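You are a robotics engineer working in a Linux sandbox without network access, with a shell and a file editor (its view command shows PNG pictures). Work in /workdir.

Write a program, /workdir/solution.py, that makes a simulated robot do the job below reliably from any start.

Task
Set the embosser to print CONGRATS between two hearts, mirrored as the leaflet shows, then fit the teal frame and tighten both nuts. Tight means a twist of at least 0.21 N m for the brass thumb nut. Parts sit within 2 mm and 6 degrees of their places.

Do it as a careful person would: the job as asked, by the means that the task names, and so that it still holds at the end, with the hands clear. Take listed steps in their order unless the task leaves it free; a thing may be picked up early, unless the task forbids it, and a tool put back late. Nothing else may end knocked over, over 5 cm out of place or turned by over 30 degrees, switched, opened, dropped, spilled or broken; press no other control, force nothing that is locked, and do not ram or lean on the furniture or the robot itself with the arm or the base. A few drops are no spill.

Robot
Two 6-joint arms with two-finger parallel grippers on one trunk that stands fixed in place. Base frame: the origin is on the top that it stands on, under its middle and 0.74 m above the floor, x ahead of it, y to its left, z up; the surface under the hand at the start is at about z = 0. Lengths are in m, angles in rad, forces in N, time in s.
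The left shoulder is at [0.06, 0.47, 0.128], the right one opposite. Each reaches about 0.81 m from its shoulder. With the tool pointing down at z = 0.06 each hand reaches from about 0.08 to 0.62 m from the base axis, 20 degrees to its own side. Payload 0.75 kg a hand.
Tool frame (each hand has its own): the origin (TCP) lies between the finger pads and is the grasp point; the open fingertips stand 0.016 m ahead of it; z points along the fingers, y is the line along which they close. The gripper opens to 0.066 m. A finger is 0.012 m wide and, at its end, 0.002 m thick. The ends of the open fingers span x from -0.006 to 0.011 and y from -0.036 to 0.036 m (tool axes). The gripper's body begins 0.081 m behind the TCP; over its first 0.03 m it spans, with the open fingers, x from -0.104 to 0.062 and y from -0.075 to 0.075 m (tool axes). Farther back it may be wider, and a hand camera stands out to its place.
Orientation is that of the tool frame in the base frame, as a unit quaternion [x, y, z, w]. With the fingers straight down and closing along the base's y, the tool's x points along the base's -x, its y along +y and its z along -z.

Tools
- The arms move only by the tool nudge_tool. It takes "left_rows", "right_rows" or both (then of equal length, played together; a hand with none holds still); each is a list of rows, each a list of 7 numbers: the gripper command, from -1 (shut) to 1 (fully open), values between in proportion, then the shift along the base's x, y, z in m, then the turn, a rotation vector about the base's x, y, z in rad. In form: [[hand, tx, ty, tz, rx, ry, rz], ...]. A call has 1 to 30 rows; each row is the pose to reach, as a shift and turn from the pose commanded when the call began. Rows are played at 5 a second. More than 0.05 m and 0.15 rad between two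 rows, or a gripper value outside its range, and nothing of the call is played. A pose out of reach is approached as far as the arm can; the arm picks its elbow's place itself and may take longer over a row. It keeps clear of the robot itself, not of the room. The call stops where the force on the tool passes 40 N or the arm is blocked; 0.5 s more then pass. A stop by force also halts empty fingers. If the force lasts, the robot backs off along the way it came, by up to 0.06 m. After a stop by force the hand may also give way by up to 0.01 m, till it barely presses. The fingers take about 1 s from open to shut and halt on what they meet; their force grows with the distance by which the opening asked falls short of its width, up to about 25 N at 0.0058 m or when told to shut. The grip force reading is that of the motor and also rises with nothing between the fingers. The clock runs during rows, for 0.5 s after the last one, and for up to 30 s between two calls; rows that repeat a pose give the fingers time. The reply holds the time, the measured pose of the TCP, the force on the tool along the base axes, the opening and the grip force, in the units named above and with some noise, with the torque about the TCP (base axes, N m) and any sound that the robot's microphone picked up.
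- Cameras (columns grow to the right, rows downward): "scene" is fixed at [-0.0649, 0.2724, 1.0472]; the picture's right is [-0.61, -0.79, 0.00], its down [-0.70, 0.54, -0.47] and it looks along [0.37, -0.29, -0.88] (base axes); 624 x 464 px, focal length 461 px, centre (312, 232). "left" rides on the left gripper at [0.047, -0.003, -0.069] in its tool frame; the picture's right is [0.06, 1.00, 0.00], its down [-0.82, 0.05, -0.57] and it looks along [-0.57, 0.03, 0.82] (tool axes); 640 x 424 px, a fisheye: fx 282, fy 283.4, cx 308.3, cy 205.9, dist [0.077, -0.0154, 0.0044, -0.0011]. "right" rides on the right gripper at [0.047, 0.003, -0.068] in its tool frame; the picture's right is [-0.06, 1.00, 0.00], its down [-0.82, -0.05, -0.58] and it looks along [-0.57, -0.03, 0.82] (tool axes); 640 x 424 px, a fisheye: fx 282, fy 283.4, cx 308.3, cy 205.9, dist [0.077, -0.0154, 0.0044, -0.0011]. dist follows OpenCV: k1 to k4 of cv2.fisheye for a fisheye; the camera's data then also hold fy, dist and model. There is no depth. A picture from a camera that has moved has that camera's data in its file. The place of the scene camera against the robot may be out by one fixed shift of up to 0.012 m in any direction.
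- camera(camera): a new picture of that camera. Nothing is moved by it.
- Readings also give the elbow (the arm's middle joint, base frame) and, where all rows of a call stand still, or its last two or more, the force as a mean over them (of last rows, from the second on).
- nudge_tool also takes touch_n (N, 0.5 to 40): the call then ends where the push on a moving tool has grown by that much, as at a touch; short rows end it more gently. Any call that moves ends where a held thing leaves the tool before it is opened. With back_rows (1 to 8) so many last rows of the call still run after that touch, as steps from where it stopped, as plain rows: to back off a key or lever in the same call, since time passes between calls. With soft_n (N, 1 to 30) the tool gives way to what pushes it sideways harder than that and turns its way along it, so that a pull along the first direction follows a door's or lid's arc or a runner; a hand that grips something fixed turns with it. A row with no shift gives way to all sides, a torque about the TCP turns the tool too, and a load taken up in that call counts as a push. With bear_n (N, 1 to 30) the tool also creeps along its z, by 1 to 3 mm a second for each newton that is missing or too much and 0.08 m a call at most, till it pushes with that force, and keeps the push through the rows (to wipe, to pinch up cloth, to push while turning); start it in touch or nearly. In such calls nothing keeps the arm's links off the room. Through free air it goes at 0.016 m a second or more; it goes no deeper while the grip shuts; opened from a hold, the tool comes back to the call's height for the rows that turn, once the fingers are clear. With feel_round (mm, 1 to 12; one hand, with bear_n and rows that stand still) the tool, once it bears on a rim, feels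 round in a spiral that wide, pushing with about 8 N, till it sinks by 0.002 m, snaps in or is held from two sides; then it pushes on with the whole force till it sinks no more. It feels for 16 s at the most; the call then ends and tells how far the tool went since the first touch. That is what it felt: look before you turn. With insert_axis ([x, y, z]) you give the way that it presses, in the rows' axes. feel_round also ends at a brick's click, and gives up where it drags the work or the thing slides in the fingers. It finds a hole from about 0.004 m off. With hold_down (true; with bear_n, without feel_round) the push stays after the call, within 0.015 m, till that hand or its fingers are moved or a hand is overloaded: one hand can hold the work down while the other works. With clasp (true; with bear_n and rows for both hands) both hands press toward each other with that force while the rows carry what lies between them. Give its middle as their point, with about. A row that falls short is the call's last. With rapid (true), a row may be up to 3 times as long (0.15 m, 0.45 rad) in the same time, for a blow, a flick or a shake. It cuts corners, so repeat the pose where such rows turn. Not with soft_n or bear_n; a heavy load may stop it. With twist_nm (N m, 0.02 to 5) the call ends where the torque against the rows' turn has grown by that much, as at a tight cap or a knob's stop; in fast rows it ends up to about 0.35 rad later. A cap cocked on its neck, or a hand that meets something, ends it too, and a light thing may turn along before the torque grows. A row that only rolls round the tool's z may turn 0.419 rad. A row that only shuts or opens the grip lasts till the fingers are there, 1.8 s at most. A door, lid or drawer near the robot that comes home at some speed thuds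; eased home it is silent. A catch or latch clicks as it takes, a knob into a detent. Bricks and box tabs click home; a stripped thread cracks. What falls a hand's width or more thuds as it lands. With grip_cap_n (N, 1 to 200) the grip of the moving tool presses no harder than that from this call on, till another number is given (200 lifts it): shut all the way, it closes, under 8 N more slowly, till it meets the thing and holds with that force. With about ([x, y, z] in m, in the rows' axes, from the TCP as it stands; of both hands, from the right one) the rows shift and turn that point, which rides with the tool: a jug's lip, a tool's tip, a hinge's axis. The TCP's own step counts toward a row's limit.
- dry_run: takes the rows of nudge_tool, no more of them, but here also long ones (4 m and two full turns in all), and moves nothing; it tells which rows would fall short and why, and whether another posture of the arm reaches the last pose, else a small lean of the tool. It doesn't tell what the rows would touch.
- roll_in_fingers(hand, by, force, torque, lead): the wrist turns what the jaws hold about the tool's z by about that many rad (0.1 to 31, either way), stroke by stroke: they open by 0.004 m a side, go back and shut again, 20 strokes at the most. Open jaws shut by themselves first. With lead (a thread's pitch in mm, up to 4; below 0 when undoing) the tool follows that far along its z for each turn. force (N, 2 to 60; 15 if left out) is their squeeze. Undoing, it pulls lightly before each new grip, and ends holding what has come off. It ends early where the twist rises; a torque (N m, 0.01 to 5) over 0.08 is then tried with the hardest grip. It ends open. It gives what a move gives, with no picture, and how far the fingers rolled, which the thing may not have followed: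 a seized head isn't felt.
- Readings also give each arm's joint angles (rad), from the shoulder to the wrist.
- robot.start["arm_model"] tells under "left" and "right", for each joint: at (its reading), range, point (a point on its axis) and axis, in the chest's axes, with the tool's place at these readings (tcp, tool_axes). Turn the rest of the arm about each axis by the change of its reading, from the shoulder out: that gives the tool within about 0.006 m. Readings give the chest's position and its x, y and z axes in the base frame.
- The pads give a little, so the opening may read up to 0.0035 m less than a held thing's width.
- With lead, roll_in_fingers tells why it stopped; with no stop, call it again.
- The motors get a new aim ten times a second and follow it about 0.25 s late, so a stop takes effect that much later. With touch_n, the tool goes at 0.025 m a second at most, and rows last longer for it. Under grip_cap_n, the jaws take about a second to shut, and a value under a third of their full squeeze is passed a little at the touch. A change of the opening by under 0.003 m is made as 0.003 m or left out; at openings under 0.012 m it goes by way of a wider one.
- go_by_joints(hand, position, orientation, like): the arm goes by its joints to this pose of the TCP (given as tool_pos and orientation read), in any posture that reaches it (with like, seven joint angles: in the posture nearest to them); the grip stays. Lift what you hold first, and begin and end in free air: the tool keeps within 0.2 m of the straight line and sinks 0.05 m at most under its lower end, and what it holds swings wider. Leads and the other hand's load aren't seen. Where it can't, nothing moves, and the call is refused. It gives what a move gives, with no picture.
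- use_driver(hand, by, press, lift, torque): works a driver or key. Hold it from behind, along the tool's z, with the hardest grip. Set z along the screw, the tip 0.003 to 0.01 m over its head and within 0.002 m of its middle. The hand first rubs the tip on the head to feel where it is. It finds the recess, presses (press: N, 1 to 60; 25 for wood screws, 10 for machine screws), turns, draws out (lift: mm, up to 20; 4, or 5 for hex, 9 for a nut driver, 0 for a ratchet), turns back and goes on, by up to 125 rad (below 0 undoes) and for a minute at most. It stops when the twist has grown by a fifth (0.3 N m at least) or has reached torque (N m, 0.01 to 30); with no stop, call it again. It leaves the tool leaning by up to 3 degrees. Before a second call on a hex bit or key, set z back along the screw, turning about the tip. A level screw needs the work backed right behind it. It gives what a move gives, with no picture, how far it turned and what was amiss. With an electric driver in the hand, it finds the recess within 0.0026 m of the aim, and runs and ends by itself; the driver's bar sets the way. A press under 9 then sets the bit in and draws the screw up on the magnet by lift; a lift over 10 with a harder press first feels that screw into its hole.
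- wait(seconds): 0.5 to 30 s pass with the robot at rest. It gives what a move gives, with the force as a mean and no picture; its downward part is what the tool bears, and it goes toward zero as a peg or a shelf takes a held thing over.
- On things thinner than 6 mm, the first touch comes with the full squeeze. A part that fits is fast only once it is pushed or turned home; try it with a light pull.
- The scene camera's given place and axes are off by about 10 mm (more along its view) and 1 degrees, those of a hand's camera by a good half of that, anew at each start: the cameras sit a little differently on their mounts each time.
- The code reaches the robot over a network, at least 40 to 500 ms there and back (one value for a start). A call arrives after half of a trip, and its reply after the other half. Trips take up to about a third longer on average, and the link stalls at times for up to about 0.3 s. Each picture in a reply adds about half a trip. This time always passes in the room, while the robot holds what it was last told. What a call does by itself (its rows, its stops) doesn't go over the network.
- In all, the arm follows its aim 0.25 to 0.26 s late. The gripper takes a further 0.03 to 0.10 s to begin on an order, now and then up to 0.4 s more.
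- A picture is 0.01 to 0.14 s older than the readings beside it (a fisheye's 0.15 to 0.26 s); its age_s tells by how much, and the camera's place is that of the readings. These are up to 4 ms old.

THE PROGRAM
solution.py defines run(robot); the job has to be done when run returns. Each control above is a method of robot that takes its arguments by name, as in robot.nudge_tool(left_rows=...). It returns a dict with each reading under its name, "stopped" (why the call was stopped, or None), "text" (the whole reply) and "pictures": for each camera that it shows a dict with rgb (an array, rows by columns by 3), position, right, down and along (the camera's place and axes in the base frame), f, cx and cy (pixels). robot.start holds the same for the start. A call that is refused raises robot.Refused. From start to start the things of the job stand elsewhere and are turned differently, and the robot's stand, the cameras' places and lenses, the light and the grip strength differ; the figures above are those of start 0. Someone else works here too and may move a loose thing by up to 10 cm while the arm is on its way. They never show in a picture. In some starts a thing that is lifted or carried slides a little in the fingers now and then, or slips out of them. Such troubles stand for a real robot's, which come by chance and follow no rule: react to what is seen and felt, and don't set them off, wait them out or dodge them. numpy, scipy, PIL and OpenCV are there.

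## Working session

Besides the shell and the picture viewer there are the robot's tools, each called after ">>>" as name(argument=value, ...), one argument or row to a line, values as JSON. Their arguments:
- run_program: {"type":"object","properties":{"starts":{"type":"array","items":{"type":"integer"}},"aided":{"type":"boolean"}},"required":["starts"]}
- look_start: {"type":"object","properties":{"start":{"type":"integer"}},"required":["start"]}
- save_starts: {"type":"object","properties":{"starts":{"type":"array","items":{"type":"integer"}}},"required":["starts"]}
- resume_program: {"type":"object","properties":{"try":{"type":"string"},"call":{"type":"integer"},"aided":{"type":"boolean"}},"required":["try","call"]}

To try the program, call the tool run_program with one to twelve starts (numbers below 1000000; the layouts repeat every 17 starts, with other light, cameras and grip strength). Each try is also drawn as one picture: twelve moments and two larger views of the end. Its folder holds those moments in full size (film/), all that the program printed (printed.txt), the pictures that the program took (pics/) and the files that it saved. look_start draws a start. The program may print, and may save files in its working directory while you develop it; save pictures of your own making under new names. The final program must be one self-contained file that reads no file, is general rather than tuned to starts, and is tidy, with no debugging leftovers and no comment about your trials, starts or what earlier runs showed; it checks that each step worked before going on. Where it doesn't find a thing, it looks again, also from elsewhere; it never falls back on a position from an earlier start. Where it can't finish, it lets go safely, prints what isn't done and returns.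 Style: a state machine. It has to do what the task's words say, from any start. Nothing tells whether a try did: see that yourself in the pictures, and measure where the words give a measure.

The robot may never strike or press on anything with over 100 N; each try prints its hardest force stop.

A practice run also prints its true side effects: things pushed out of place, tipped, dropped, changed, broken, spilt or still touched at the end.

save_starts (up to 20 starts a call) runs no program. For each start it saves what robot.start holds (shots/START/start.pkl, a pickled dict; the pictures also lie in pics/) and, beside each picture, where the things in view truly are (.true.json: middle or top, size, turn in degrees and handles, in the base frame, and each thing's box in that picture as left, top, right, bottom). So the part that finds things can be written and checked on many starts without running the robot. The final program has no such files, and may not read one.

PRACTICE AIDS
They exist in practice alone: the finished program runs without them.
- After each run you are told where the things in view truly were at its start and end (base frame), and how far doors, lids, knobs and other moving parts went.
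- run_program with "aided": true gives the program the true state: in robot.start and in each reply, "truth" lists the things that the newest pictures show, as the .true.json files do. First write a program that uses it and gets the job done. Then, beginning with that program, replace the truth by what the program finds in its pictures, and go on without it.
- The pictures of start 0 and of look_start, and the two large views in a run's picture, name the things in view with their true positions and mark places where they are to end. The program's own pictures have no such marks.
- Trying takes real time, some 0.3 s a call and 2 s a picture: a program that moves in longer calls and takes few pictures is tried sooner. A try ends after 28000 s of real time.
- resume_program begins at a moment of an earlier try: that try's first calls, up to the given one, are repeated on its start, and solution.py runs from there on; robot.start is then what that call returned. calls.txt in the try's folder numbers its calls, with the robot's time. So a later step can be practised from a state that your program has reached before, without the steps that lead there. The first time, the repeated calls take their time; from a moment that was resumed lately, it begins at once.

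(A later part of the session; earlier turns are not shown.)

View /workdir/dev/a.png

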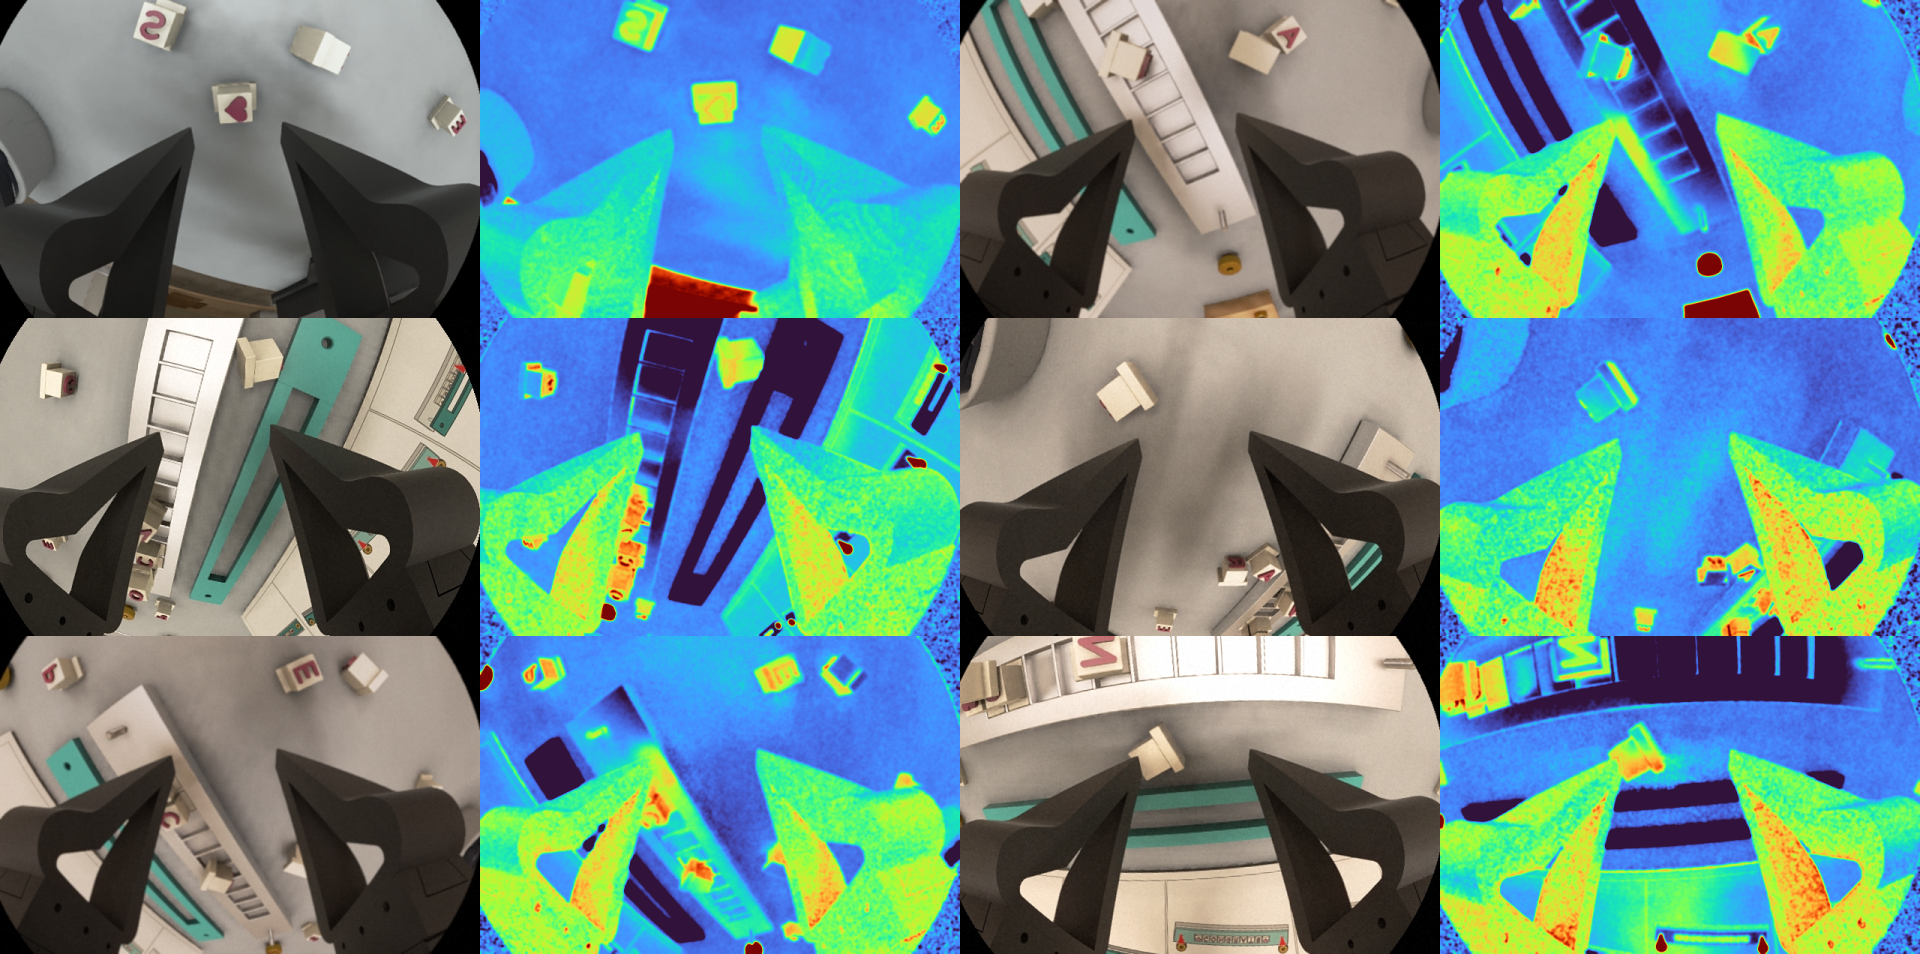

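```bash
cd /workdir; wc -l src/*.py; cat src/a_math.py src/b_edges.py
```

```text
    92 src/a_math.py
   223 src/b_edges.py
   201 src/c_parts.py
    87 src/d_belief.py
   288 src/e_arm.py
   421 src/f_scene.py
   113 src/g_plan.py
   171 src/h_steps.py
   479 src/i_job.py
     4 src/z_run.py
  2079 total
import collections
import enum
import itertools
import math

import cv2
import numpy as np
from scipy.spatial.transform import Rotation

MM = 0.001
DEG = math.pi / 180
X_AXIS, Y_AXIS, UP = np.eye(3)


# ---------------------------------------------------------------- rigid motions

def rot(vector):
    return cv2.Rodrigues(np.asarray(vector, float))[0]


def rotvec(matrix):
    return Rotation.from_matrix(matrix).as_rotvec()


def pose(R=None, p=(0, 0, 0)):
    T = np.eye(4)
    if R is not None:
        T[:3, :3] = R
    T[:3, 3] = p
    return T


def shift(x=0.0, y=0.0, z=0.0):
    return pose(None, (x, y, z))


def flat(x, y, yaw, z=0.0):
    return pose(rot(UP * yaw), (x, y, z))


def yaw_of(T):
    return math.atan2(T[1, 0] - T[0, 1], T[0, 0] + T[1, 1])


def tilt_of(T):
    return math.acos(np.clip(T[2, 2], -1, 1))


def inv(T):
    return pose(T[:3, :3].T, -T[:3, :3].T @ T[:3, 3])


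def apply(T, points):
    return np.asarray(points, float) @ T[:3, :3].T + T[:3, 3]


def step_to_pose(step):
    return pose(rot(step[3:]), step[:3])


def pose_to_step(T):
    return np.r_[T[:3, 3], rotvec(T[:3, :3])]


def gap(T, goal):
    """The shift and the turn, in the base's axes, from one pose to another."""
    return np.r_[goal[:3, 3] - T[:3, 3], rotvec(goal[:3, :3] @ T[:3, :3].T)]


def adjoint(T):
    """Carries a small step (shift, turn) from T's own axes into the axes that T is given in."""
    R, p = T[:3, :3], T[:3, 3]
    return np.block([[R, np.cross(p, R.T).T], [np.zeros((3, 3)), R]])


def spread(*sigmas):
    return np.diag(np.square(sigmas))


def wrap(angle):
    return (angle + math.pi) % (2 * math.pi) - math.pi


def unit(v):
    v = np.asarray(v, float)
    return v / (np.linalg.norm(v, axis=-1, keepdims=True) + 1e-12)


def orthonormal(columns):
    u, _, vt = np.linalg.svd(np.array(columns, float).T)
    return u @ vt


# ---------------------------------------------------------------- pictures and outline fitting

class Lens:
    """The fisheye of a hand camera."""

    def __init__(self, picture):
        self.f = np.array([picture["f"], picture.get("fy", picture["f"])], float)
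        self.c = np.array([picture["cx"], picture["cy"]], float)
        self.k = np.array(picture["dist"], float)
        self.shape = picture["rgb"].shape[:2]
        v, u = np.mgrid[:self.shape[0], :self.shape[1]]
        self.grid = self.rays(np.stack([u, v], -1)).astype(np.float32)
        self.inside = self.grid[..., 2] > math.cos(60 * DEG)

    def _bend(self, t):
        t2 = t * t
        return 1 + t2 * (self.k[0] + t2 * (self.k[1] + t2 * (self.k[2] + t2 * self.k[3])))

    def project(self, X):
        r = np.hypot(X[..., 0], X[..., 1]) + 1e-12
        t = np.minimum(np.arctan2(r, X[..., 2]), 1.6)
        return X[..., :2] * (t * self._bend(t) / r)[..., None] * self.f + self.c

    def rays(self, uv):
        xy = (np.asarray(uv, float) - self.c) / self.f
        bent = np.linalg.norm(xy, axis=-1) + 1e-12
        t = bent
        for _ in range(10):
            t = bent / self._bend(t)
        return np.concatenate([xy * (np.sin(t) / bent)[..., None], np.cos(t)[..., None]], -1)


class Photo:
    """A white-balanced picture with one channel for each colour that matters."""

    def __init__(self, rgb, lens):
        self.lens = lens
        img = cv2.GaussianBlur(rgb.astype(np.float32), (0, 0), 0.6)
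        some = img[::4, ::4][lens.inside[::4, ::4]]
        top = some.max(1)
        grey = some[(top > 0.55 * np.percentile(top, 75)) & (top < 250)]
        chroma = np.log(grey[:, [0, 2]] + 1) - np.log(grey[:, 1:2] + 1)
        cast = np.median(chroma, 0)
        for radius in (0.15, 0.08, 0.05):
            near = np.linalg.norm(chroma - cast, axis=1) < radius
            if near.any():
                cast = np.median(chroma[near], 0)
        level = np.median(grey[:, 1])
        balanced = img / (np.exp([cast[0], 0, cast[1]]) * level).astype(np.float32)
        red, green, blue = np.log(balanced + 0.08).transpose(2, 0, 1)
        yellow, glare = (red + green) / 2 - blue, self._glare(img)
        self.channels = {"light": np.log(balanced.mean(2) + 0.25), "red": red - 1.3 * green + 0.3 * blue,
                         "teal": (green + blue) / 2 - red, "yellow": yellow,
                         "yellow or glare": np.maximum(yellow, 0.9 * glare - 0.1),
                         "brass": np.maximum(balanced @ np.float32([0.6, 0.4, -1]), 1.4 * glare - 1)}
        self.clear = lens.inside.copy()

    @staticmethod
    def _glare(img):
        """Where polished brass may be too bright to show its colour: small patches that are burnt out."""
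        bright = img[..., :2].min(2)
        around = cv2.resize(cv2.medianBlur(bright[::8, ::8].astype(np.uint8), 17), bright.shape[::-1])
        return np.clip((bright - 236) / 14, 0, 1) * (around < 232)

    def sample(self, channel, uv):
        uv = np.asarray(uv, np.float32)
        return cv2.remap(self.channels[channel], uv[..., 0], uv[..., 1], cv2.INTER_LINEAR,
                         borderMode=cv2.BORDER_REPLICATE)

    def shows(self, uv):
        h, w = self.clear.shape
        u, v = np.round(uv[..., 0]).astype(int), np.round(uv[..., 1]).astype(int)
        return (u > 1) & (u < w - 2) & (v > 1) & (v < h - 2) & self.clear[v.clip(0, h - 1), u.clip(0, w - 1)]


CHANNELS = ("light", "red", "teal", "brass")
BLEED = np.array([0, 0, 0, 0.6])        # pixels by which a bright ground eats into an edge of each channel


class Outline:
    """Sample points on the edges of a part, in its own frame.

    Each has its tangent, the way along which the channel rises (zero if either way may),
    and a face that must look at the camera. Boxes (low and high corner) hide what lies behind them.
    """

    def __init__(self, boxes=()):
        self.rows = np.zeros((0, 14))
        self.boxes = [(np.eye(4), np.array(lo, float), np.array(hi, float)) for lo, hi in boxes]

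    def add(self, points, tangents, rising=(0, 0, 0), face=(0, 0, 0), channel="light", tag=0):
        rows = np.zeros((len(points), 14))
        rows[:, 0:3], rows[:, 3:6], rows[:, 6:9], rows[:, 9:12] = points, unit(tangents), rising, unit(face)
        rows[:, 12], rows[:, 13] = CHANNELS.index(channel), tag
        self.rows = np.vstack([self.rows, rows])

    def line(self, a, b, pitch, *args, trim=1.2 * MM, **kwargs):
        a, b = np.array(a, float), np.array(b, float)
        length = np.linalg.norm(b - a)
        count = max(1, round((length - 2 * trim) / pitch))
        along = (trim + (np.arange(count) + 0.5) / count * (length - 2 * trim)) / length
        self.add(a + along[:, None] * (b - a), b - a, *args, **kwargs)

    def circle(self, centre, radius, count, outward, **kwargs):
        angles = np.arange(count) * 2 * math.pi / count
        out = np.stack([np.cos(angles), np.sin(angles), 0 * angles], 1)
        self.add(np.array(centre) + radius * out, np.cross(UP, out), outward * out, **kwargs)

    def joined(self, other, T=np.eye(4)):
        both = Outline()
        rows = other.rows.copy()
        rows[:, :12] = (rows[:, :12].reshape(-1, 4, 3) @ T[:3, :3].T).reshape(-1, 12)
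        rows[:, :3] += T[:3, 3]
        both.rows = np.vstack([self.rows, rows])
        both.boxes = self.boxes + moved_boxes(other.boxes, T)
        return both


def moved_boxes(boxes, T):
    return [(T @ B, lo, hi) for B, lo, hi in boxes]


def hidden(points, eye, boxes, grow=0.0):
    """Which points lie behind one of the boxes, seen from the eye."""
    out = np.zeros(len(points), bool)
    for B, lo, hi in boxes:
        back = inv(B)
        start = apply(back, points)
        way = apply(back, eye) - start
        way[np.abs(way) < 1e-9] = 1e-9
        a, b = (lo - grow - start) / way, (hi + grow - start) / way
        enter, leave = np.minimum(a, b).max(1), np.maximum(a, b).min(1)
        out |= (enter < leave) & (leave > 0) & (enter < 1)
    return out


class Fit:
    """Result of an outline fit: the pose in the camera, how firmly and which way the edges pull, and what matched."""

    def __init__(self, T, info, pull, rows, error):
        self.T, self.info, self.pull, self.rows, self.error = T, info, pull, rows, error
        self.count = int(np.sum(error < 1.0))
        self.share = self.count / max(len(error), 1)

    def share_of(self, tag, if_none=0.0):
        error = self.error[self.rows[:, 13] == tag]
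        return float(np.mean(error < 1.0)) if len(error) > 3 else if_none

    def turned(self, angle):
        """The same fit, for a part that looks alike when it is turned by this angle."""
        turn = flat(0, 0, angle)
        A = adjoint(turn)
        return Fit(self.T @ turn, A.T @ self.info @ A, A.T @ self.pull, self.rows, self.error)


def edge_candidates(photo, outline, T, reach, blockers, far):
    """For each visible outline point: the edges along its normal, and how a small step moves it there."""
    rows, eye = outline.rows, inv(T)[:3, 3]
    to_eye = eye - rows[:, :3]
    uv = photo.lens.project(apply(T, rows[:, :3]))
    keep = photo.shows(uv) & (np.sum(unit(to_eye) * rows[:, 9:12], 1) >= np.where(rows[:, 9:12].any(1), 0.06, -1))
    keep &= np.linalg.norm(to_eye, axis=1) < far
    keep[keep] = ~hidden(rows[keep, :3], eye, outline.boxes, -0.15 * MM)
    keep[keep] = ~hidden(rows[keep, :3], eye, blockers, 1.2 * MM)
    rows, uv = rows[keep], uv[keep]
    if len(rows) < 6:
        return None
    points = rows[:, :3]
    flow = np.stack([(photo.lens.project(apply(T, points + 1e-5 * axis)) - uv) / 1e-5 for axis in np.eye(3)], -1)
    tangent = unit(np.einsum("nij,nj->ni", flow, rows[:, 3:6]))
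    normal = tangent[:, ::-1] * [-1, 1]
    across = np.einsum("ni,nij->nj", normal, flow)
    sign = np.sign(np.sum(across * rows[:, 6:9], 1))
    s = np.arange(-reach - 1.5, reach + 1.6, 0.5)
    slope = np.zeros((len(rows), len(s) - 4))
    for index in np.unique(rows[:, 12]):
        mine = rows[:, 12] == index
        line = uv[mine, None] + normal[mine, None] * s[:, None]
        profile = sum(photo.sample(CHANNELS[int(index)], line + side * tangent[mine, None]) for side in (-1.2, 0, 1.2))
        slope[mine] = (profile[:, 4:] + profile[:, 3:-1] - profile[:, 1:-3] - profile[:, :-4]) / 9
    slope = np.where(sign[:, None] == 0, np.abs(slope), slope * sign[:, None])
    before, here, after = slope[:, :-2], slope[:, 1:-1], slope[:, 2:]
    peaks = np.where((here > before) & (here >= after) & (here > 0.008), here, 0)
    place = s[3:-3] + 0.25 * (before - after) / np.minimum(before - 2 * here + after, -1e-9)
    place -= (sign * BLEED[rows[:, 12].astype(int)])[:, None]
    best = np.argsort(-peaks, 1)[:, :4]
    peaks, place = np.take_along_axis(peaks, best, 1), np.take_along_axis(place, best, 1)
    weight = peaks / (peaks + 0.02) * np.sqrt(peaks / (peaks[:, :1] + 1e-9))
    return rows, np.hstack([across, np.cross(points, across)]), np.where(peaks > 0, place, 1e3), weight


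def fit_outline(photo, outline, T, cov, blockers=(), far=0.6, starts=60):
    """Finds a part near the pose T (in the camera), which is uncertain by cov (in the part's axes)."""
    prior = np.linalg.inv(cov)
    rng = np.random.default_rng(0)
    total = np.zeros(6)
    found = edge_candidates(photo, outline, T, 1, blockers, far)
    if found is None:
        return None
    wide = float(np.clip(2.5 * np.sqrt(np.percentile(np.einsum("ni,ij,nj->n", found[1], cov, found[1]), 80)), 3, 40))
    for reach, tries, widths in ((wide, starts, np.geomspace(max(wide / 4, 1.5), 1.0, 9)),
                                 (max(3.0, wide / 4), 1, (1.5, 1.0, 1.0, 0.7)), (2.5, 1, (0.7, 0.6, 0.5, 0.5))):
        found = edge_candidates(photo, outline, T @ step_to_pose(total), round(reach), blockers, far)
        if found is None:
            return None
        rows, J, place, weight = found
        outer = (J[:, :, None] * J[:, None, :]).reshape(len(J), 36)
        steps = rng.standard_normal((tries, 6)) @ np.linalg.cholesky(cov).T
        steps[0] = 0
        for width in widths:
            miss = place - (steps @ J.T)[..., None]
            pull = weight / (1 + (miss / width) ** 2) ** 2
            trust = pull / (pull.sum(2, keepdims=True) + 0.1) / (2 * width ** 2)
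            info = (trust.sum(2) @ outer).reshape(-1, 6, 6)
            force = (trust * miss).sum(2) @ J - (steps + total) @ prior
            steps = steps + np.linalg.solve(info + prior, force[..., None])[..., 0]
        miss = place - (steps @ J.T)[..., None]
        score = (weight / (1 + miss ** 2)).max(2).sum(1)
        best = int(np.argmax(score - 0.5 * np.einsum("mi,ij,mj->m", steps + total, prior, steps + total)))
        total = pose_to_step(step_to_pose(total) @ step_to_pose(steps[best]))
    return Fit(T @ step_to_pose(total), info[best], prior @ total, rows, np.abs(miss[best]).min(1))
```

```bash
cd /workdir; cat src/c_parts.py src/d_belief.py
```

```text
# ---------------------------------------------------------------- the shapes of the parts

WORD = "♥CONGRATS♥"                     # mirrored: it runs from the robot's right to its left
RAIL_TOP, POCKET_FLOOR, POCKET_PITCH = 20 * MM, 13.6 * MM, 20.97 * MM
STUD_X, STUD_TOP = 143 * MM, 42 * MM
FRAME_HEIGHT, NUT_HEIGHT = 10 * MM, 18 * MM
NUT_REST = 6 * MM                       # how high over the frame a nut rests before it is turned
LETTER_FOOT, LETTER_TOP = 23.9 * MM, 26 * MM
PAGE_LEAN = 34 * DEG
BODY, ACROSS = 1, 2                     # tags of outline points


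def mm(*values):
    return np.array(values, float) * MM


TILE_BOXES = [(mm(-8.8, -9.5, 0), mm(8.8, 9.5, 23.1)), (mm(-8.8, -13.7, 0), mm(8.8, 13.7, 5.6))]


def pocket(index):
    return shift((4.5 - index) * POCKET_PITCH, 0, POCKET_FLOOR)


def rail_outline():
    rail = Outline([(mm(-162, -28, 0), mm(162, 28, 13))] + [(mm(x - 3, -3, 20), mm(x + 3, 3, 41)) for x in (-143, 143)])
    for s in (-1, 1):
        rail.line(mm(-161.6, s * 27.5, 20), mm(161.6, s * 27.5, 20), 5 * MM, -s * Y_AXIS)
        rail.line(mm(s * 161.6, -27.5, 20), mm(s * 161.6, 27.5, 20), 5 * MM, -s * X_AXIS, tag=ACROSS)
        for index in range(len(WORD)):
            x = pocket(index)[0, 3] / MM
            rail.line(mm(x - 9.8, s * 14.45, 20), mm(x + 9.8, s * 14.45, 20), 5 * MM, s * Y_AXIS, -s * Y_AXIS)
            rail.line(mm(x + s * 9.8, -14.45, 20), mm(x + s * 9.8, 14.45, 20), 5 * MM, s * X_AXIS,
                      0.15 * UP - s * X_AXIS, tag=ACROSS)
        rail.circle((s * STUD_X, 0, STUD_TOP), 2.15 * MM, 8, 0)
    return rail


def frame_outline(bore=3.3 * MM):
    frame = Outline([(mm(-160, -22, 1.5), mm(160, -10.6, 10)), (mm(-160, 10.6, 1.5), mm(160, 22, 10)),
                     (mm(-160, -22, 1.5), mm(-106, 22, 10)), (mm(106, -22, 1.5), mm(160, 22, 10))])
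    for s in (-1, 1):
        for a, b, out, pitch, tag in (((-160, s * 21.9), (160, s * 21.9), s * Y_AXIS, 7, BODY),
                                      ((s * 160, -21.9), (s * 160, 21.9), s * X_AXIS, 4, ACROSS),
                                      ((-106, s * 10.55), (106, s * 10.55), -s * Y_AXIS, 7, BODY),
                                      ((s * 106, -10.55), (s * 106, 10.55), -s * X_AXIS, 4, ACROSS)):
            frame.line(mm(*a, 10), mm(*b, 10), pitch * MM, -out, -out, "teal", tag)
            frame.line(mm(*a, 10), mm(*b, 10), pitch * MM, -out, out - 0.1 * UP, "light", tag)
            if out @ mm(*a, 0) > 0:
                frame.line(mm(*a, 0.3), mm(*b, 0.3), pitch * MM, -out, out - 0.1 * UP, "teal", tag)
        frame.circle((s * STUD_X, 0, FRAME_HEIGHT), bore, 10, 1)
    return frame


def nut_outline():
    nut = Outline([(mm(-9.5, -9.5, 7.5), mm(9.5, 9.5, 17.5))])
    angles = np.arange(48) * 7.5 * DEG
    out = np.stack([np.cos(angles), np.sin(angles), 0 * angles], 1)
    along = np.cross(UP, out)
    nut.add(13.85 * MM * out + 17.7 * MM * UP, along, -out, 0.15 * UP - out, "brass", BODY)
    nut.add(13.3 * MM * out + NUT_HEIGHT * UP, along, 0, out - 0.15 * UP)
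    nut.add(13.9 * MM * out + 7.1 * MM * UP, along, -out, out - 0.1 * UP, "brass", BODY)
    nut.circle(17.7 * MM * UP, 3.6 * MM, 10, 0)
    return nut


class Fallen:
    """A kind of part as it shows from any side: its outline, and poses about its middle that cover all ways to lie."""

    def __init__(self, is_nut):
        if is_nut:
            self.outline, middle = Outline(), 11 * MM
            self.outline.boxes = [(flat(0, 0, turn), mm(-r, -r, low), mm(r, r, high)) for turn in (0, 0.52, 1.05)
                                  for r, low, high in ((9.6, 7.3, 17.6), (5.2, 0.2, 7.3))]
            for z, radius, count in ((17.7, 13.8, 36), (7.1, 13.9, 36), (0, 7.3, 20), (17.8, 3.6, 10), (0.1, 3.4, 10)):
                self.outline.circle(z * MM * UP, radius * MM, count, 0)
        else:
            self.outline, middle = Outline(TILE_BOXES), 11 * MM
            for lo, hi in TILE_BOXES:
                lo = np.r_[lo[:2], 0 if hi[2] < 10 * MM else TILE_BOXES[1][1][2]]
                for a, b in itertools.combinations(itertools.product(*zip(lo, hi)), 2):
                    if np.count_nonzero(np.subtract(a, b)) == 1:
                        self.outline.line(a, b, 3 * MM)
        self.poses = []
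        for tilt in np.arange(0, 181, 22.5) * DEG:
            for heading in np.linspace(0, 2 * math.pi, max(round(14 * math.sin(tilt)), 1), endpoint=False):
                for spin in np.arange(1 if is_nut else 6) * 30 * DEG:
                    self.poses.append(flat(0, 0, heading) @ pose(rot(Y_AXIS * tilt)) @ flat(0, 0, spin, -middle))


def leaflet_outline():
    page = pose(rot(X_AXIS * (math.pi / 2 - PAGE_LEAN)))
    sheet = Outline([(mm(-210, 0, -2), mm(210, 320, 0))])
    sheet.line(mm(-210, 2, 0), mm(210, 2, 0), 8 * MM, Y_AXIS)
    for s in (-1, 1):
        sheet.line(mm(s * 210, 2, 0), mm(s * 210, 200, 0), 8 * MM, -s * X_AXIS)
    return Outline().joined(sheet, page)


def finger_outline(opening):
    edges = (((-0.5, 0.1, 14), (-21, 5.8, -42.4), -X_AXIS, 2.5), ((1.5, 0, 15.7), (10, 0, 15.8), UP, 1.4),
             ((8.5, 5.5, -29.3), (10.7, 6.7, -40.8), -X_AXIS, 2), ((11.7, 6.8, -43.5), (18.2, 7.4, -50.3), -X_AXIS, 1.6),
             ((19.1, 7.7, -55.6), (12.1, 7.2, -55.9), UP, 1.4), ((9.5, 1.8, 16.6), (18.6, 21.8, -28.9), X_AXIS, 2.1))
    fingers = Outline()
    for s in (-1, 1):
        for a, b, rising, pitch in edges:
            a, b = [(mm(*end) + opening / 2 * Y_AXIS) * (1, s, 1) for end in (a, b)]
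            fingers.line(a, b, pitch * MM, rising, trim=0)
    return fingers


def finger_hulls(opening):
    """Corner points of convex pieces that cover the fingers, in the tool frame."""
    pieces = (((-0.5, 0, 16), (10, 2, 16), (19, 22, -29), (-21, 6, -42)),
              ((19, 22, -29), (28, 35, -50), (28, 8, -50), (21, 6, -37), (-21, 6, -42), (-23, 7, -58), (25, 9, -65)))
    return [(mm(*piece) + opening / 2 * Y_AXIS) * (1, s, 1) for piece in pieces for s in (-1, 1)]


def arc(x, y, a, b, first, last):
    angles = np.linspace(first, last, 40) * DEG
    return list(zip(x + a * np.cos(angles), y + b * np.sin(angles)))


def bowl(width, bottom):
    return [(-4, -6), (-4, 6)] + arc(0.8, (6 + bottom) / 2, width, (6 - bottom) / 2, 90, -90) + [(-4, bottom)]


HEART = arc(3.55, 2.77, 3.55, 3.55, -46, 172) + arc(-3.55, 2.77, 3.55, 3.55, 8, 226) + [(0, -5.7)]
STROKES = {                             # middle lines in mm, as the letters print
    "♥": [],
    "A": [[(-5, -6), (0, 5.9), (5, -6)], [(-3.5, -2.6), (3.5, -2.6)]],
    "C": [arc(0.4, 0, 5.2, 6, 45, 315)],
    "E": [[(4, 6), (-4, 6), (-4, -6), (4, -6)], [(-4, 0), (3, 0)]],
    "G": [arc(0, 0, 4.9, 5.9, 52, 348) + [(0.8, -1.25)]],
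    "N": [[(-4.5, -6), (-4.5, 6), (4.5, -6), (4.5, 6)]],
    "O": [arc(0, 0, 5, 6, 0, 360)],
    "P": [bowl(3.4, -0.8)],
    "R": [bowl(3.2, -0.4), [(0, -0.4), (4.5, -6)]],
    "S": [arc(0, 3, 4.2, 3, 30, 270) + arc(0, -3, 4.2, 3, 90, -150)],
    "T": [[(-4.9, 6), (4.9, 6)], [(0, 6), (0, -5.9)]],
}
SAME_UPSIDE_DOWN = "NOS"


class Glyph:
    """The raised, mirrored letter of a tile: as a drawing, and as an outline together with the tile's body."""

    SIZE, CELL = 240, 0.1 * MM
    PATCH = np.stack([*np.meshgrid(*[np.linspace(-9.3, 9.3, 32) * MM] * 2), np.zeros((32, 32))], -1)

    def __init__(self, letter):
        self.letter = letter
        ink = np.zeros((self.SIZE, self.SIZE), np.uint8)

        def cells(points):
            return np.round((mm(*points) * (-1, 1) / self.CELL + self.SIZE / 2) * 16).astype(np.int32)

        cv2.polylines(ink, [cells(stroke) for stroke in STROKES[letter]], False, 1, 22, shift=4)
        if letter == "♥":
            cv2.fillPoly(ink, [cells(HEART)], 1, shift=4)
        self.ink = ink.astype(np.float32)
        self.soft = cv2.GaussianBlur(self.ink, (0, 0), 8)
        self.middle = np.r_[(np.argwhere(ink).mean(0)[::-1] - self.SIZE / 2) * self.CELL, 0]
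        self.outline = self._body()
        rise = np.gradient(cv2.GaussianBlur(self.ink, (0, 0), 3))
        for contour in cv2.findContours(ink, cv2.RETR_LIST, cv2.CHAIN_APPROX_NONE)[0]:
            for z, every, facing in ((LETTER_TOP, 11, (1, 1, 0.15)), (LETTER_FOOT, 26, (-1, -1, 0))):
                u, v = contour[::every, 0].T
                inward = unit(np.stack([rise[1][v, u], rise[0][v, u], 0.0 * u], 1))
                points = np.stack([u - self.SIZE / 2, v - self.SIZE / 2, 0 * u], 1) * self.CELL + z * UP
                self.outline.add(points, np.cross(UP, inward), inward, (inward + UP) * facing, "red")

    @staticmethod
    def _body():
        body = Outline(TILE_BOXES)
        (x, y, top), (_, foot, rim) = TILE_BOXES[0][1], TILE_BOXES[1][1]
        for s in (-1, 1):
            edges = [((-x, s * y, top), (x, s * y, top)), ((s * x, -y, top), (s * x, y, top)),
                     ((-x, s * foot, rim), (x, s * foot, rim)), ((-x, s * foot, 0), (x, s * foot, 0)),
                     ((s * x, -foot, 0), (s * x, foot, 0))]
            edges += [((s * x, t * y, rim), (s * x, t * y, top)) for t in (-1, 1)]
            for a, b in edges:
                body.line(a, b, 2.2 * MM, tag=BODY)
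        return body

    def drawn(self, points):
        cells = (points[..., :2] / self.CELL + self.SIZE / 2).astype(np.float32)
        return cv2.remap(self.soft, cells[..., 0], cells[..., 1], cv2.INTER_LINEAR)

    def likeness(self, photo, T):
        """Correlation between the picture and this letter on a tile with the pose T in the camera."""
        points = self.PATCH + LETTER_TOP * UP
        ray = points - inv(T)[:3, 3]
        ray /= np.maximum(-ray[..., 2:], 1e-3)
        drawing = np.max([self.drawn(points + ray * depth) for depth in mm(0, 1.1, 2.2)], 0)
        return float(standard(drawing) @ standard(photo.sample("red", photo.lens.project(apply(T, points)))))


def standard(patch):
    return unit(patch.ravel() - patch.mean())


# ---------------------------------------------------------------- what is known of every pose

class Belief:
    """A Kalman filter over the arms' joint errors, the cameras' mounts and the poses of the things."""

    def __init__(self):
        self.cov = np.zeros((0, 0))
        self.members = []

    def enrol(self, member, cov):
        member.slot = slice(len(self.cov), len(self.cov) + len(cov))
        self.cov = np.pad(self.cov, (0, len(cov)))
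        self.cov[member.slot, member.slot] = cov
        self.members.append(member)

    def fade(self, slot, keep, cov):
        """Keeps a share of what is known of some states, and adds doubt to them."""
        self.cov[slot] *= keep
        self.cov[:, slot] *= keep
        self.cov[slot, slot] += cov

    def expect(self, thing, camera):
        """The thing's pose in the camera, and how it depends on the states."""
        T = thing.pose()
        return inv(camera.pose()) @ T, adjoint(inv(T)) @ (thing.sensitivity() - camera.sensitivity())

    def absorb(self, thing, camera, fit, blur=1.0):
        trust = min(1.0, 50 / max(fit.count, 1))
        info, pull = trust * fit.info, trust * fit.pull
        back = adjoint(inv(fit.T))
        noise = blur ** 2 * back @ spread(*mm(0.08, 0.08, 0.08), 0.0007, 0.0007, 0.0007) @ back.T
        applied = np.zeros(len(self.cov))
        for _ in range(3):
            T, H = self.expect(thing, camera)
            cross = self.cov @ H.T
            gain = cross @ np.linalg.inv(np.eye(6) + info @ (noise + H @ cross))
            change = gain @ (pull + info @ (pose_to_step(inv(T) @ fit.T) + H @ applied))
            for member in self.members:
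                member.correct((change - applied)[member.slot])
            applied = change
        self.cov -= gain @ info @ cross.T
        self.cov = (self.cov + self.cov.T) / 2


class Thing:
    """Something rigid, placed relative to its carrier: the table (None), another thing or an arm."""

    def __init__(self, belief, kind, outline, local, cov, carrier=None):
        self.belief, self.kind, self.outline = belief, kind, outline
        self.local, self.carrier = local, carrier
        self.quality = 0.0
        belief.enrol(self, cov)

    def pose(self):
        return self.local if self.carrier is None else self.carrier.pose() @ self.local

    def position(self):
        return self.pose()[:3, 3]

    def boxes(self):
        return moved_boxes(self.outline.boxes, self.pose())

    def sensitivity(self):
        S = np.zeros((6, len(self.belief.cov))) if self.carrier is None else self.carrier.sensitivity()
        S[:, self.slot] = adjoint(self.pose())
        return S

    def correct(self, step):
        self.local = self.local @ step_to_pose(step)

    def put(self, T, cov, carrier=None):
        """Forgets where it was: it is now at about T in the base frame, and rides on the carrier."""
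        self.local, self.carrier = (T if carrier is None else inv(carrier.pose()) @ T), carrier
        self.belief.fade(self.slot, 0, cov)

    def doubt(self, cov):
        self.belief.fade(self.slot, 1, cov)


def on_table(shift_sigma, turn_sigma):
    return spread(shift_sigma, shift_sigma, 0.1 * MM, 0.001, 0.001, turn_sigma)


def anyhow(shift_sigma, turn_sigma):
    return spread(*[shift_sigma] * 3, *[turn_sigma] * 3)
```

```bash
cd /workdir; cat src/e_arm.py
```

```text
# ---------------------------------------------------------------- the arms

DOWN = pose(np.diag([-1.0, 1.0, -1.0]))     # the tool pointing down, its camera towards the robot
FULL_OPENING, FULL_SQUEEZE = 66 * MM, 200


class Interrupted(Exception):
    """A move was stopped or fell far short."""


class Drive:
    """How an arm's joints trail their aims: by a sag under gravity, and by a play against the way they go.

    It is learnt from move to move, together with the offset between the true aim and the one reckoned here.
    """

    SAG = np.diag([0, 0.065, 0.029, 0.02, 0.03, 0]) + np.diag([0, -0.037, 0, 0, 0], 1)
    PLAY = np.array([4.6, 10.5, 7.6, 2.2, 1.7, 5.5]) * 1e-3
    SCATTER = np.array([1.2, 2.0, 1.5, 2.0, 2.2, 2.5]) * 1e-3
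    WANDER = 0.75 * MM

    def __init__(self):
        self.bias, self.play = np.zeros(6), self.PLAY.copy()
        self.cov = spread(*mm(3, 3, 3), 0.008, 0.008, 0.008, *self.SCATTER, *self.PLAY / 6)

    def lead(self, J, way=0):
        return self.SAG @ J[2] + self.bias + way * self.play

    def doubt_aim(self, sigma):
        self.cov[:6], self.cov[:, :6] = 0, 0
        self.cov[:6, :6] = anyhow(sigma, 3 * sigma)

    def learn(self, T, J, lag, way, travel):
        """Takes the lag after a free move; gives the change that the reckoned aim needs."""
        self.cov[6:12, 6:12] += spread(*self.SCATTER / 3) * min(0.02 + travel, 1)
        offset = np.linalg.solve(J, np.block([[np.eye(3), np.zeros((3, 3))], [np.zeros((3, 3)), T[:3, :3]]]))
        moved = way != 0
        H = np.hstack([offset, np.eye(6), np.diag(way)])[moved]
        noise = spread(*self.SCATTER[moved]) + self.WANDER ** 2 * H[:, :3] @ H[:, :3].T
        gain = self.cov @ H.T @ np.linalg.inv(H @ self.cov @ H.T + noise)
        change = gain @ (lag - self.lead(J, way))[moved]
        self.cov -= gain @ H @ self.cov
        self.bias += change[6:12]
        self.play += change[12:]
        return -offset @ change[:6]


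class Arm:
    """One arm. Its true joint angles are the read ones plus an error that the cameras measure."""

    JOINTS = [0, 1, 3, 4, 5, 6]
    SHOULDER, WRIST = [1], [3, 4, 5]
    WOBBLE = np.array([0.7, 0.9, 1.2, 2.0, 2.0, 2.0]) * 1e-3
    STRAIGHT_ELBOW = 0.5

    def __init__(self, robot, side, belief):
        self.robot, self.side, self.belief = robot, side, belief
        start, model = robot.start, robot.start["arm_model"][side]
        chest = pose(orthonormal(start["chest axes"]), start["chest position"])
        self.home = np.array(model["at"])[self.JOINTS]
        self.limits = np.array(model["range"])[self.JOINTS].T
        self.points = apply(chest, np.array(model["point"])[self.JOINTS])
        self.axes = unit(np.array(model["axis"])[self.JOINTS] @ chest[:3, :3].T)
        self.home_pose = chest @ pose(orthonormal(model["tool_axes"]), model["tcp"])
        self.shoulder = self.points[1]
        self.roll_way = np.eye(6)[5] * np.sign(self.axes[5] @ self.home_pose[:3, 2])

        self.error = np.zeros(12)           # a lasting part, and a part that changes with the posture
        belief.enrol(self, spread(*np.array([1.2, 1.2, 1.5, 3, 3, 4]) * DEG, *self.WOBBLE))
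        picture = start["pictures"][side]
        self.lens = Lens(picture)
        given = pose(orthonormal([picture["right"], picture["down"], picture["along"]]), picture["position"])
        self.camera = Thing(belief, "camera", None, inv(self.home_pose) @ given,
                            spread(*mm(4, 4, 7), 0.01, 0.01, 0.01), self)

        self.q = self.home.copy()
        self.opening, self.grip = start[f"{side}_opening"], 1.0
        self.drive, self.trim = Drive(), np.zeros(6)
        self.aim = self.q + self.drive.lead(self.jacobian(self.q)[1])

    # -- kinematics

    def chain(self, q):
        """The tool's pose, and the twist that each joint gives it."""
        R, p, twists = np.eye(3), np.zeros(3), np.zeros((2, 6, 3))
        for i, (axis, point, turn) in enumerate(zip(self.axes, self.points, q - self.home)):
            twists[0, i], twists[1, i] = R @ point + p, R @ axis
            R = R @ rot(axis * turn)
            p = twists[0, i] - R @ point
        return pose(R, p) @ self.home_pose, np.vstack([np.cross(twists[0], twists[1]).T, twists[1].T])

    def tool_at(self, q):
        return self.chain(q + self.error[:6] + self.error[6:])[0]

    def pose(self):
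        return self.tool_at(self.q)

    def sensitivity(self):
        S = np.zeros((6, len(self.belief.cov)))
        S[:, self.slot] = np.tile(self.chain(self.q + self.error[:6] + self.error[6:])[1], 2)
        return S

    def correct(self, step):
        self.error += step

    def jacobian(self, q):
        T, twists = self.chain(q)
        return T, adjoint(shift(*-T[:3, 3])) @ twists

    def _miss(self, q, T):
        now, J = self.jacobian(q)
        return gap(now, T), J

    def solve(self, T, near=None, roll_slack=0.0):
        """Joint readings that put the true tool at T, or None. The last joint may stop short by roll_slack."""
        error = self.error[:6] + self.error[6:]
        if near is None:
            way = T[:3, 3] - self.shoulder
            q = np.array([math.atan2(way[1], way[0]) * self.axes[0, 2], 0.2, 1.4, 0, 1.5, 0])
            q[5] = rotvec(self.chain(q)[0][:3, :3].T @ T[:3, :3])[2] * self.roll_way[5]
        else:
            q = near + error
        for _ in range(20):
            miss, J = self._miss(q, T)
            if np.abs(miss).max() < 1e-5:
                break
            step = np.linalg.solve(J.T @ J + 1e-6 * np.eye(6), J.T @ miss)
            q = q + step / max(1.0, np.abs(step).max() / 0.4)
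        else:
            return None
        q = q - error
        if near is None:
            q[5] = wrap(q[5])
        allowed = q.clip(self.limits[0] + 0.06, self.limits[1] - 0.06)
        if q[2] < self.STRAIGHT_ELBOW or np.any(np.abs(q - allowed) > [0, 0, 0, 0, 0, roll_slack]):
            return None
        return allowed

    def fine_step(self, now, goal):
        """The turns of shoulder and wrist that take a held pose to the goal's place and heading,
        and the shift and turn that the wrist contributes."""
        J = (adjoint(shift(*-now[:3, 3])) @ self.sensitivity()[:, self.slot])[[0, 1, 2, 5], :6]
        step = np.zeros(6)
        step[self.SHOULDER + self.WRIST] = np.linalg.solve(J[:, self.SHOULDER + self.WRIST], gap(now, goal)[[0, 1, 2, 5]])
        return step, J[:, self.WRIST] @ step[self.WRIST]

    # -- readings

    def read(self, reply):
        """Takes the joint angles that agree best with the read ones and with the read pose of the tool."""
        side = self.side
        q = np.array(reply[f"{side}_joint angles"])[self.JOINTS]
        miss, J = self._miss(q, pose(Rotation.from_quat(reply[f"{side}_orientation"]).as_matrix(),
                                     reply[f"{side}_tool_pos"]))
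        weighted = J.T / np.square([0.1 * MM, 0.0008]).repeat(3)
        q = q + np.linalg.solve(weighted @ J + np.eye(6) / 0.0007 ** 2, weighted @ miss)
        travel = np.abs(q - self.q) @ [1, 1, 1, 1, 1, 0.3]
        keep = math.exp(-travel / 0.5 - min(travel, 0.02))
        self.error[6:] *= keep
        self.belief.fade(slice(self.slot.start + 6, self.slot.stop), keep, (1 - keep ** 2) * spread(*self.WOBBLE))
        self.q, self.opening = q, reply[f"{side}_opening"]
        return reply

    def snap(self):
        return self.robot.camera(camera=self.side)["pictures"][self.side]["rgb"]

    # -- moves

    def lose_aim(self):
        """After a stop the robot aims so as to stay where it is."""
        self.aim = self.q + self.drive.lead(self.jacobian(self.q)[1])
        self.drive.doubt_aim(2.5 * MM)

    def _play(self, aims, **options):
        base, rows = self.chain(self.aim)[0], []
        for aim in aims:
            rows.append([self.grip, *gap(base, self.chain(aim)[0]).tolist()])
        reply = self.read(self.robot.nudge_tool(**{f"{self.side}_rows": rows}, **options))
        self.aim = aims[-1].copy()
        if reply["stopped"] or "out of reach" in reply["text"] or np.abs(self.aim - self.q).max() > 0.15:
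            self.lose_aim()
            raise Interrupted(reply["stopped"] or f"the {self.side} arm fell short")
        return reply

    def _drive(self, aims):
        steps = []
        for a, b in zip([self.aim] + aims, aims):
            step = gap(self.chain(a)[0], self.chain(b)[0])
            count = math.ceil(max(np.linalg.norm(step[:3]) / 0.045, np.linalg.norm(step[3:]) / 0.135, 1))
            steps += list(np.linspace(a, b, count + 1)[1:])
        steps += steps[-1:]
        for first in range(0, len(steps), 30):
            self._play(steps[first:first + 30])
            if self.grip == -1 and self.opening < 8 * MM:
                raise Interrupted("the fingers are empty")

    def _paced(self, knots, speed):
        """Joint angles along the knots, one for each row, easing in and out."""
        steps = [gap(self.chain(a)[0], self.chain(b)[0]) for a, b in zip(knots, knots[1:])]
        along = np.cumsum([0] + [max(np.linalg.norm(step[:3]) / (0.2 * speed), np.linalg.norm(step[3:]) / 0.11, 1e-6)
                                 for step in steps])
        count = math.ceil(along[-1] + min(4.0, 2 * along[-1]))
        pace = np.minimum(np.minimum(np.arange(1, count + 1) / 3, (np.arange(count, 0, -1) / 4) ** 1.5), 1)
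        return np.stack([np.interp(np.cumsum(pace) / pace.sum() * along[-1], along, joint)
                         for joint in np.transpose(knots)], 1)

    def follow(self, legs, speed=0.12, touching=False):
        """Goes through the legs, each a list of joint angles that leads on from the one before."""
        before, start, place, way, aims = self.q, self.q, self.q, np.zeros(6), []
        self.trim = np.zeros(6)
        for leg in legs:
            for q in self._paced([start, *leg], speed):
                driven = np.abs(q - place) > 0.0015
                way, place = np.where(driven, np.sign(q - place), way), np.where(driven, q, place)
                aims.append((q + self.drive.lead(self.jacobian(q)[1], way)).clip(*self.limits))
            start = leg[-1]
        if aims:
            self._drive(aims)
        if aims and not touching:
            travel = np.abs(self.q - before)
            self.aim += self.drive.learn(*self.jacobian(self.q), self.aim - self.q, way * (travel > 0.004), travel.sum())

    def turn_joints(self, step, joints):
        """Turns only the given joints. The others are aimed at the middle of their play, where they stay put.
        A joint leaps as it breaks loose, so a short turn takes a run-up."""
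        way = np.zeros(6)
        way[joints] = np.sign(step[joints]) * (np.abs(step[joints]) > 0.0016)
        step, before = step * (way != 0), self.q
        start = self.q + self.drive.lead(self.jacobian(self.q)[1], way) + self.trim
        goal = start + step
        short = (way != 0) & (np.abs(step) < 0.006) & np.isin(range(6), self.WRIST)
        start = np.where(short, goal - way * (0.01 + 2 * self.drive.play), start)
        self._drive([start] * (1 + short.any()) + [start + share * (goal - start) for share in (0.4, 0.75, 1)])
        if joints is self.WRIST:
            self.trim[joints] += np.clip((step - self.q + before) / 2, -0.003, 0.003)[joints]

    def straight(self, q_from, T, roll_slack=0.2):
        """A leg on which the tool goes straight to T, or None."""
        start = self.tool_at(q_from)
        step = gap(start, T)
        count = math.ceil(max(np.linalg.norm(step[:3]) / 0.015, np.linalg.norm(step[3:]) / 0.2, 1))
        leg = [q_from]
        for share in np.arange(1, count + 1) / count:
            leg.append(self.solve(pose(rot(step[3:] * share) @ start[:3, :3], start[:3, 3] + step[:3] * share),
                                  leg[-1], roll_slack))
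            if leg[-1] is None:
                return None
        return leg[1:]

    def glide(self, T, speed=0.05, touching=False):
        leg = self.straight(self.q, T)
        if leg is None:
            raise Interrupted(f"the {self.side} arm cannot reach")
        self.follow([leg], speed, touching)

    def settle(self, T, within, tries=3):
        for _ in range(tries):
            self.glide(T)
            if np.linalg.norm(gap(self.pose(), T)[:3]) < within:
                break

    def set_opening(self, opening):
        self.grip = float(np.clip(2 * opening / FULL_OPENING - 1, -1, 1))
        self._play([self.aim] * 2, grip_cap_n=FULL_SQUEEZE)

    def _sweep(self, step, pace):
        shares = np.linspace(0, 1, min(math.ceil(abs(step[5]) / pace), 24) + 1)[1:]
        return [self.aim + share * step for share in (*shares, 1, 1)]

    def roll(self, turn):
        """Rolls the last joint briskly, clockwise from behind."""
        self._play(self._sweep(turn * self.roll_way, 0.42), rapid=True)

    def screw(self, turn, pace, pitch, squeeze, twist):
        """Shuts the fingers and rolls them down a thread; tells whether the twist rose as far as given.
        Shutting and rolling are one call, so that the twist counts from nothing."""
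        sink = turn / (2 * math.pi) * pitch / self.jacobian(self.q)[1][2, 1]
        self.grip = -1.0
        try:
            self._play([self.aim] * 4 + self._sweep(turn * self.roll_way - sink * np.eye(6)[1], pace),
                       rapid=pace > 0.14, grip_cap_n=squeeze, twist_nm=twist)
        except Interrupted as stop:
            if "torque" not in str(stop):
                raise
            return True
        return False
```

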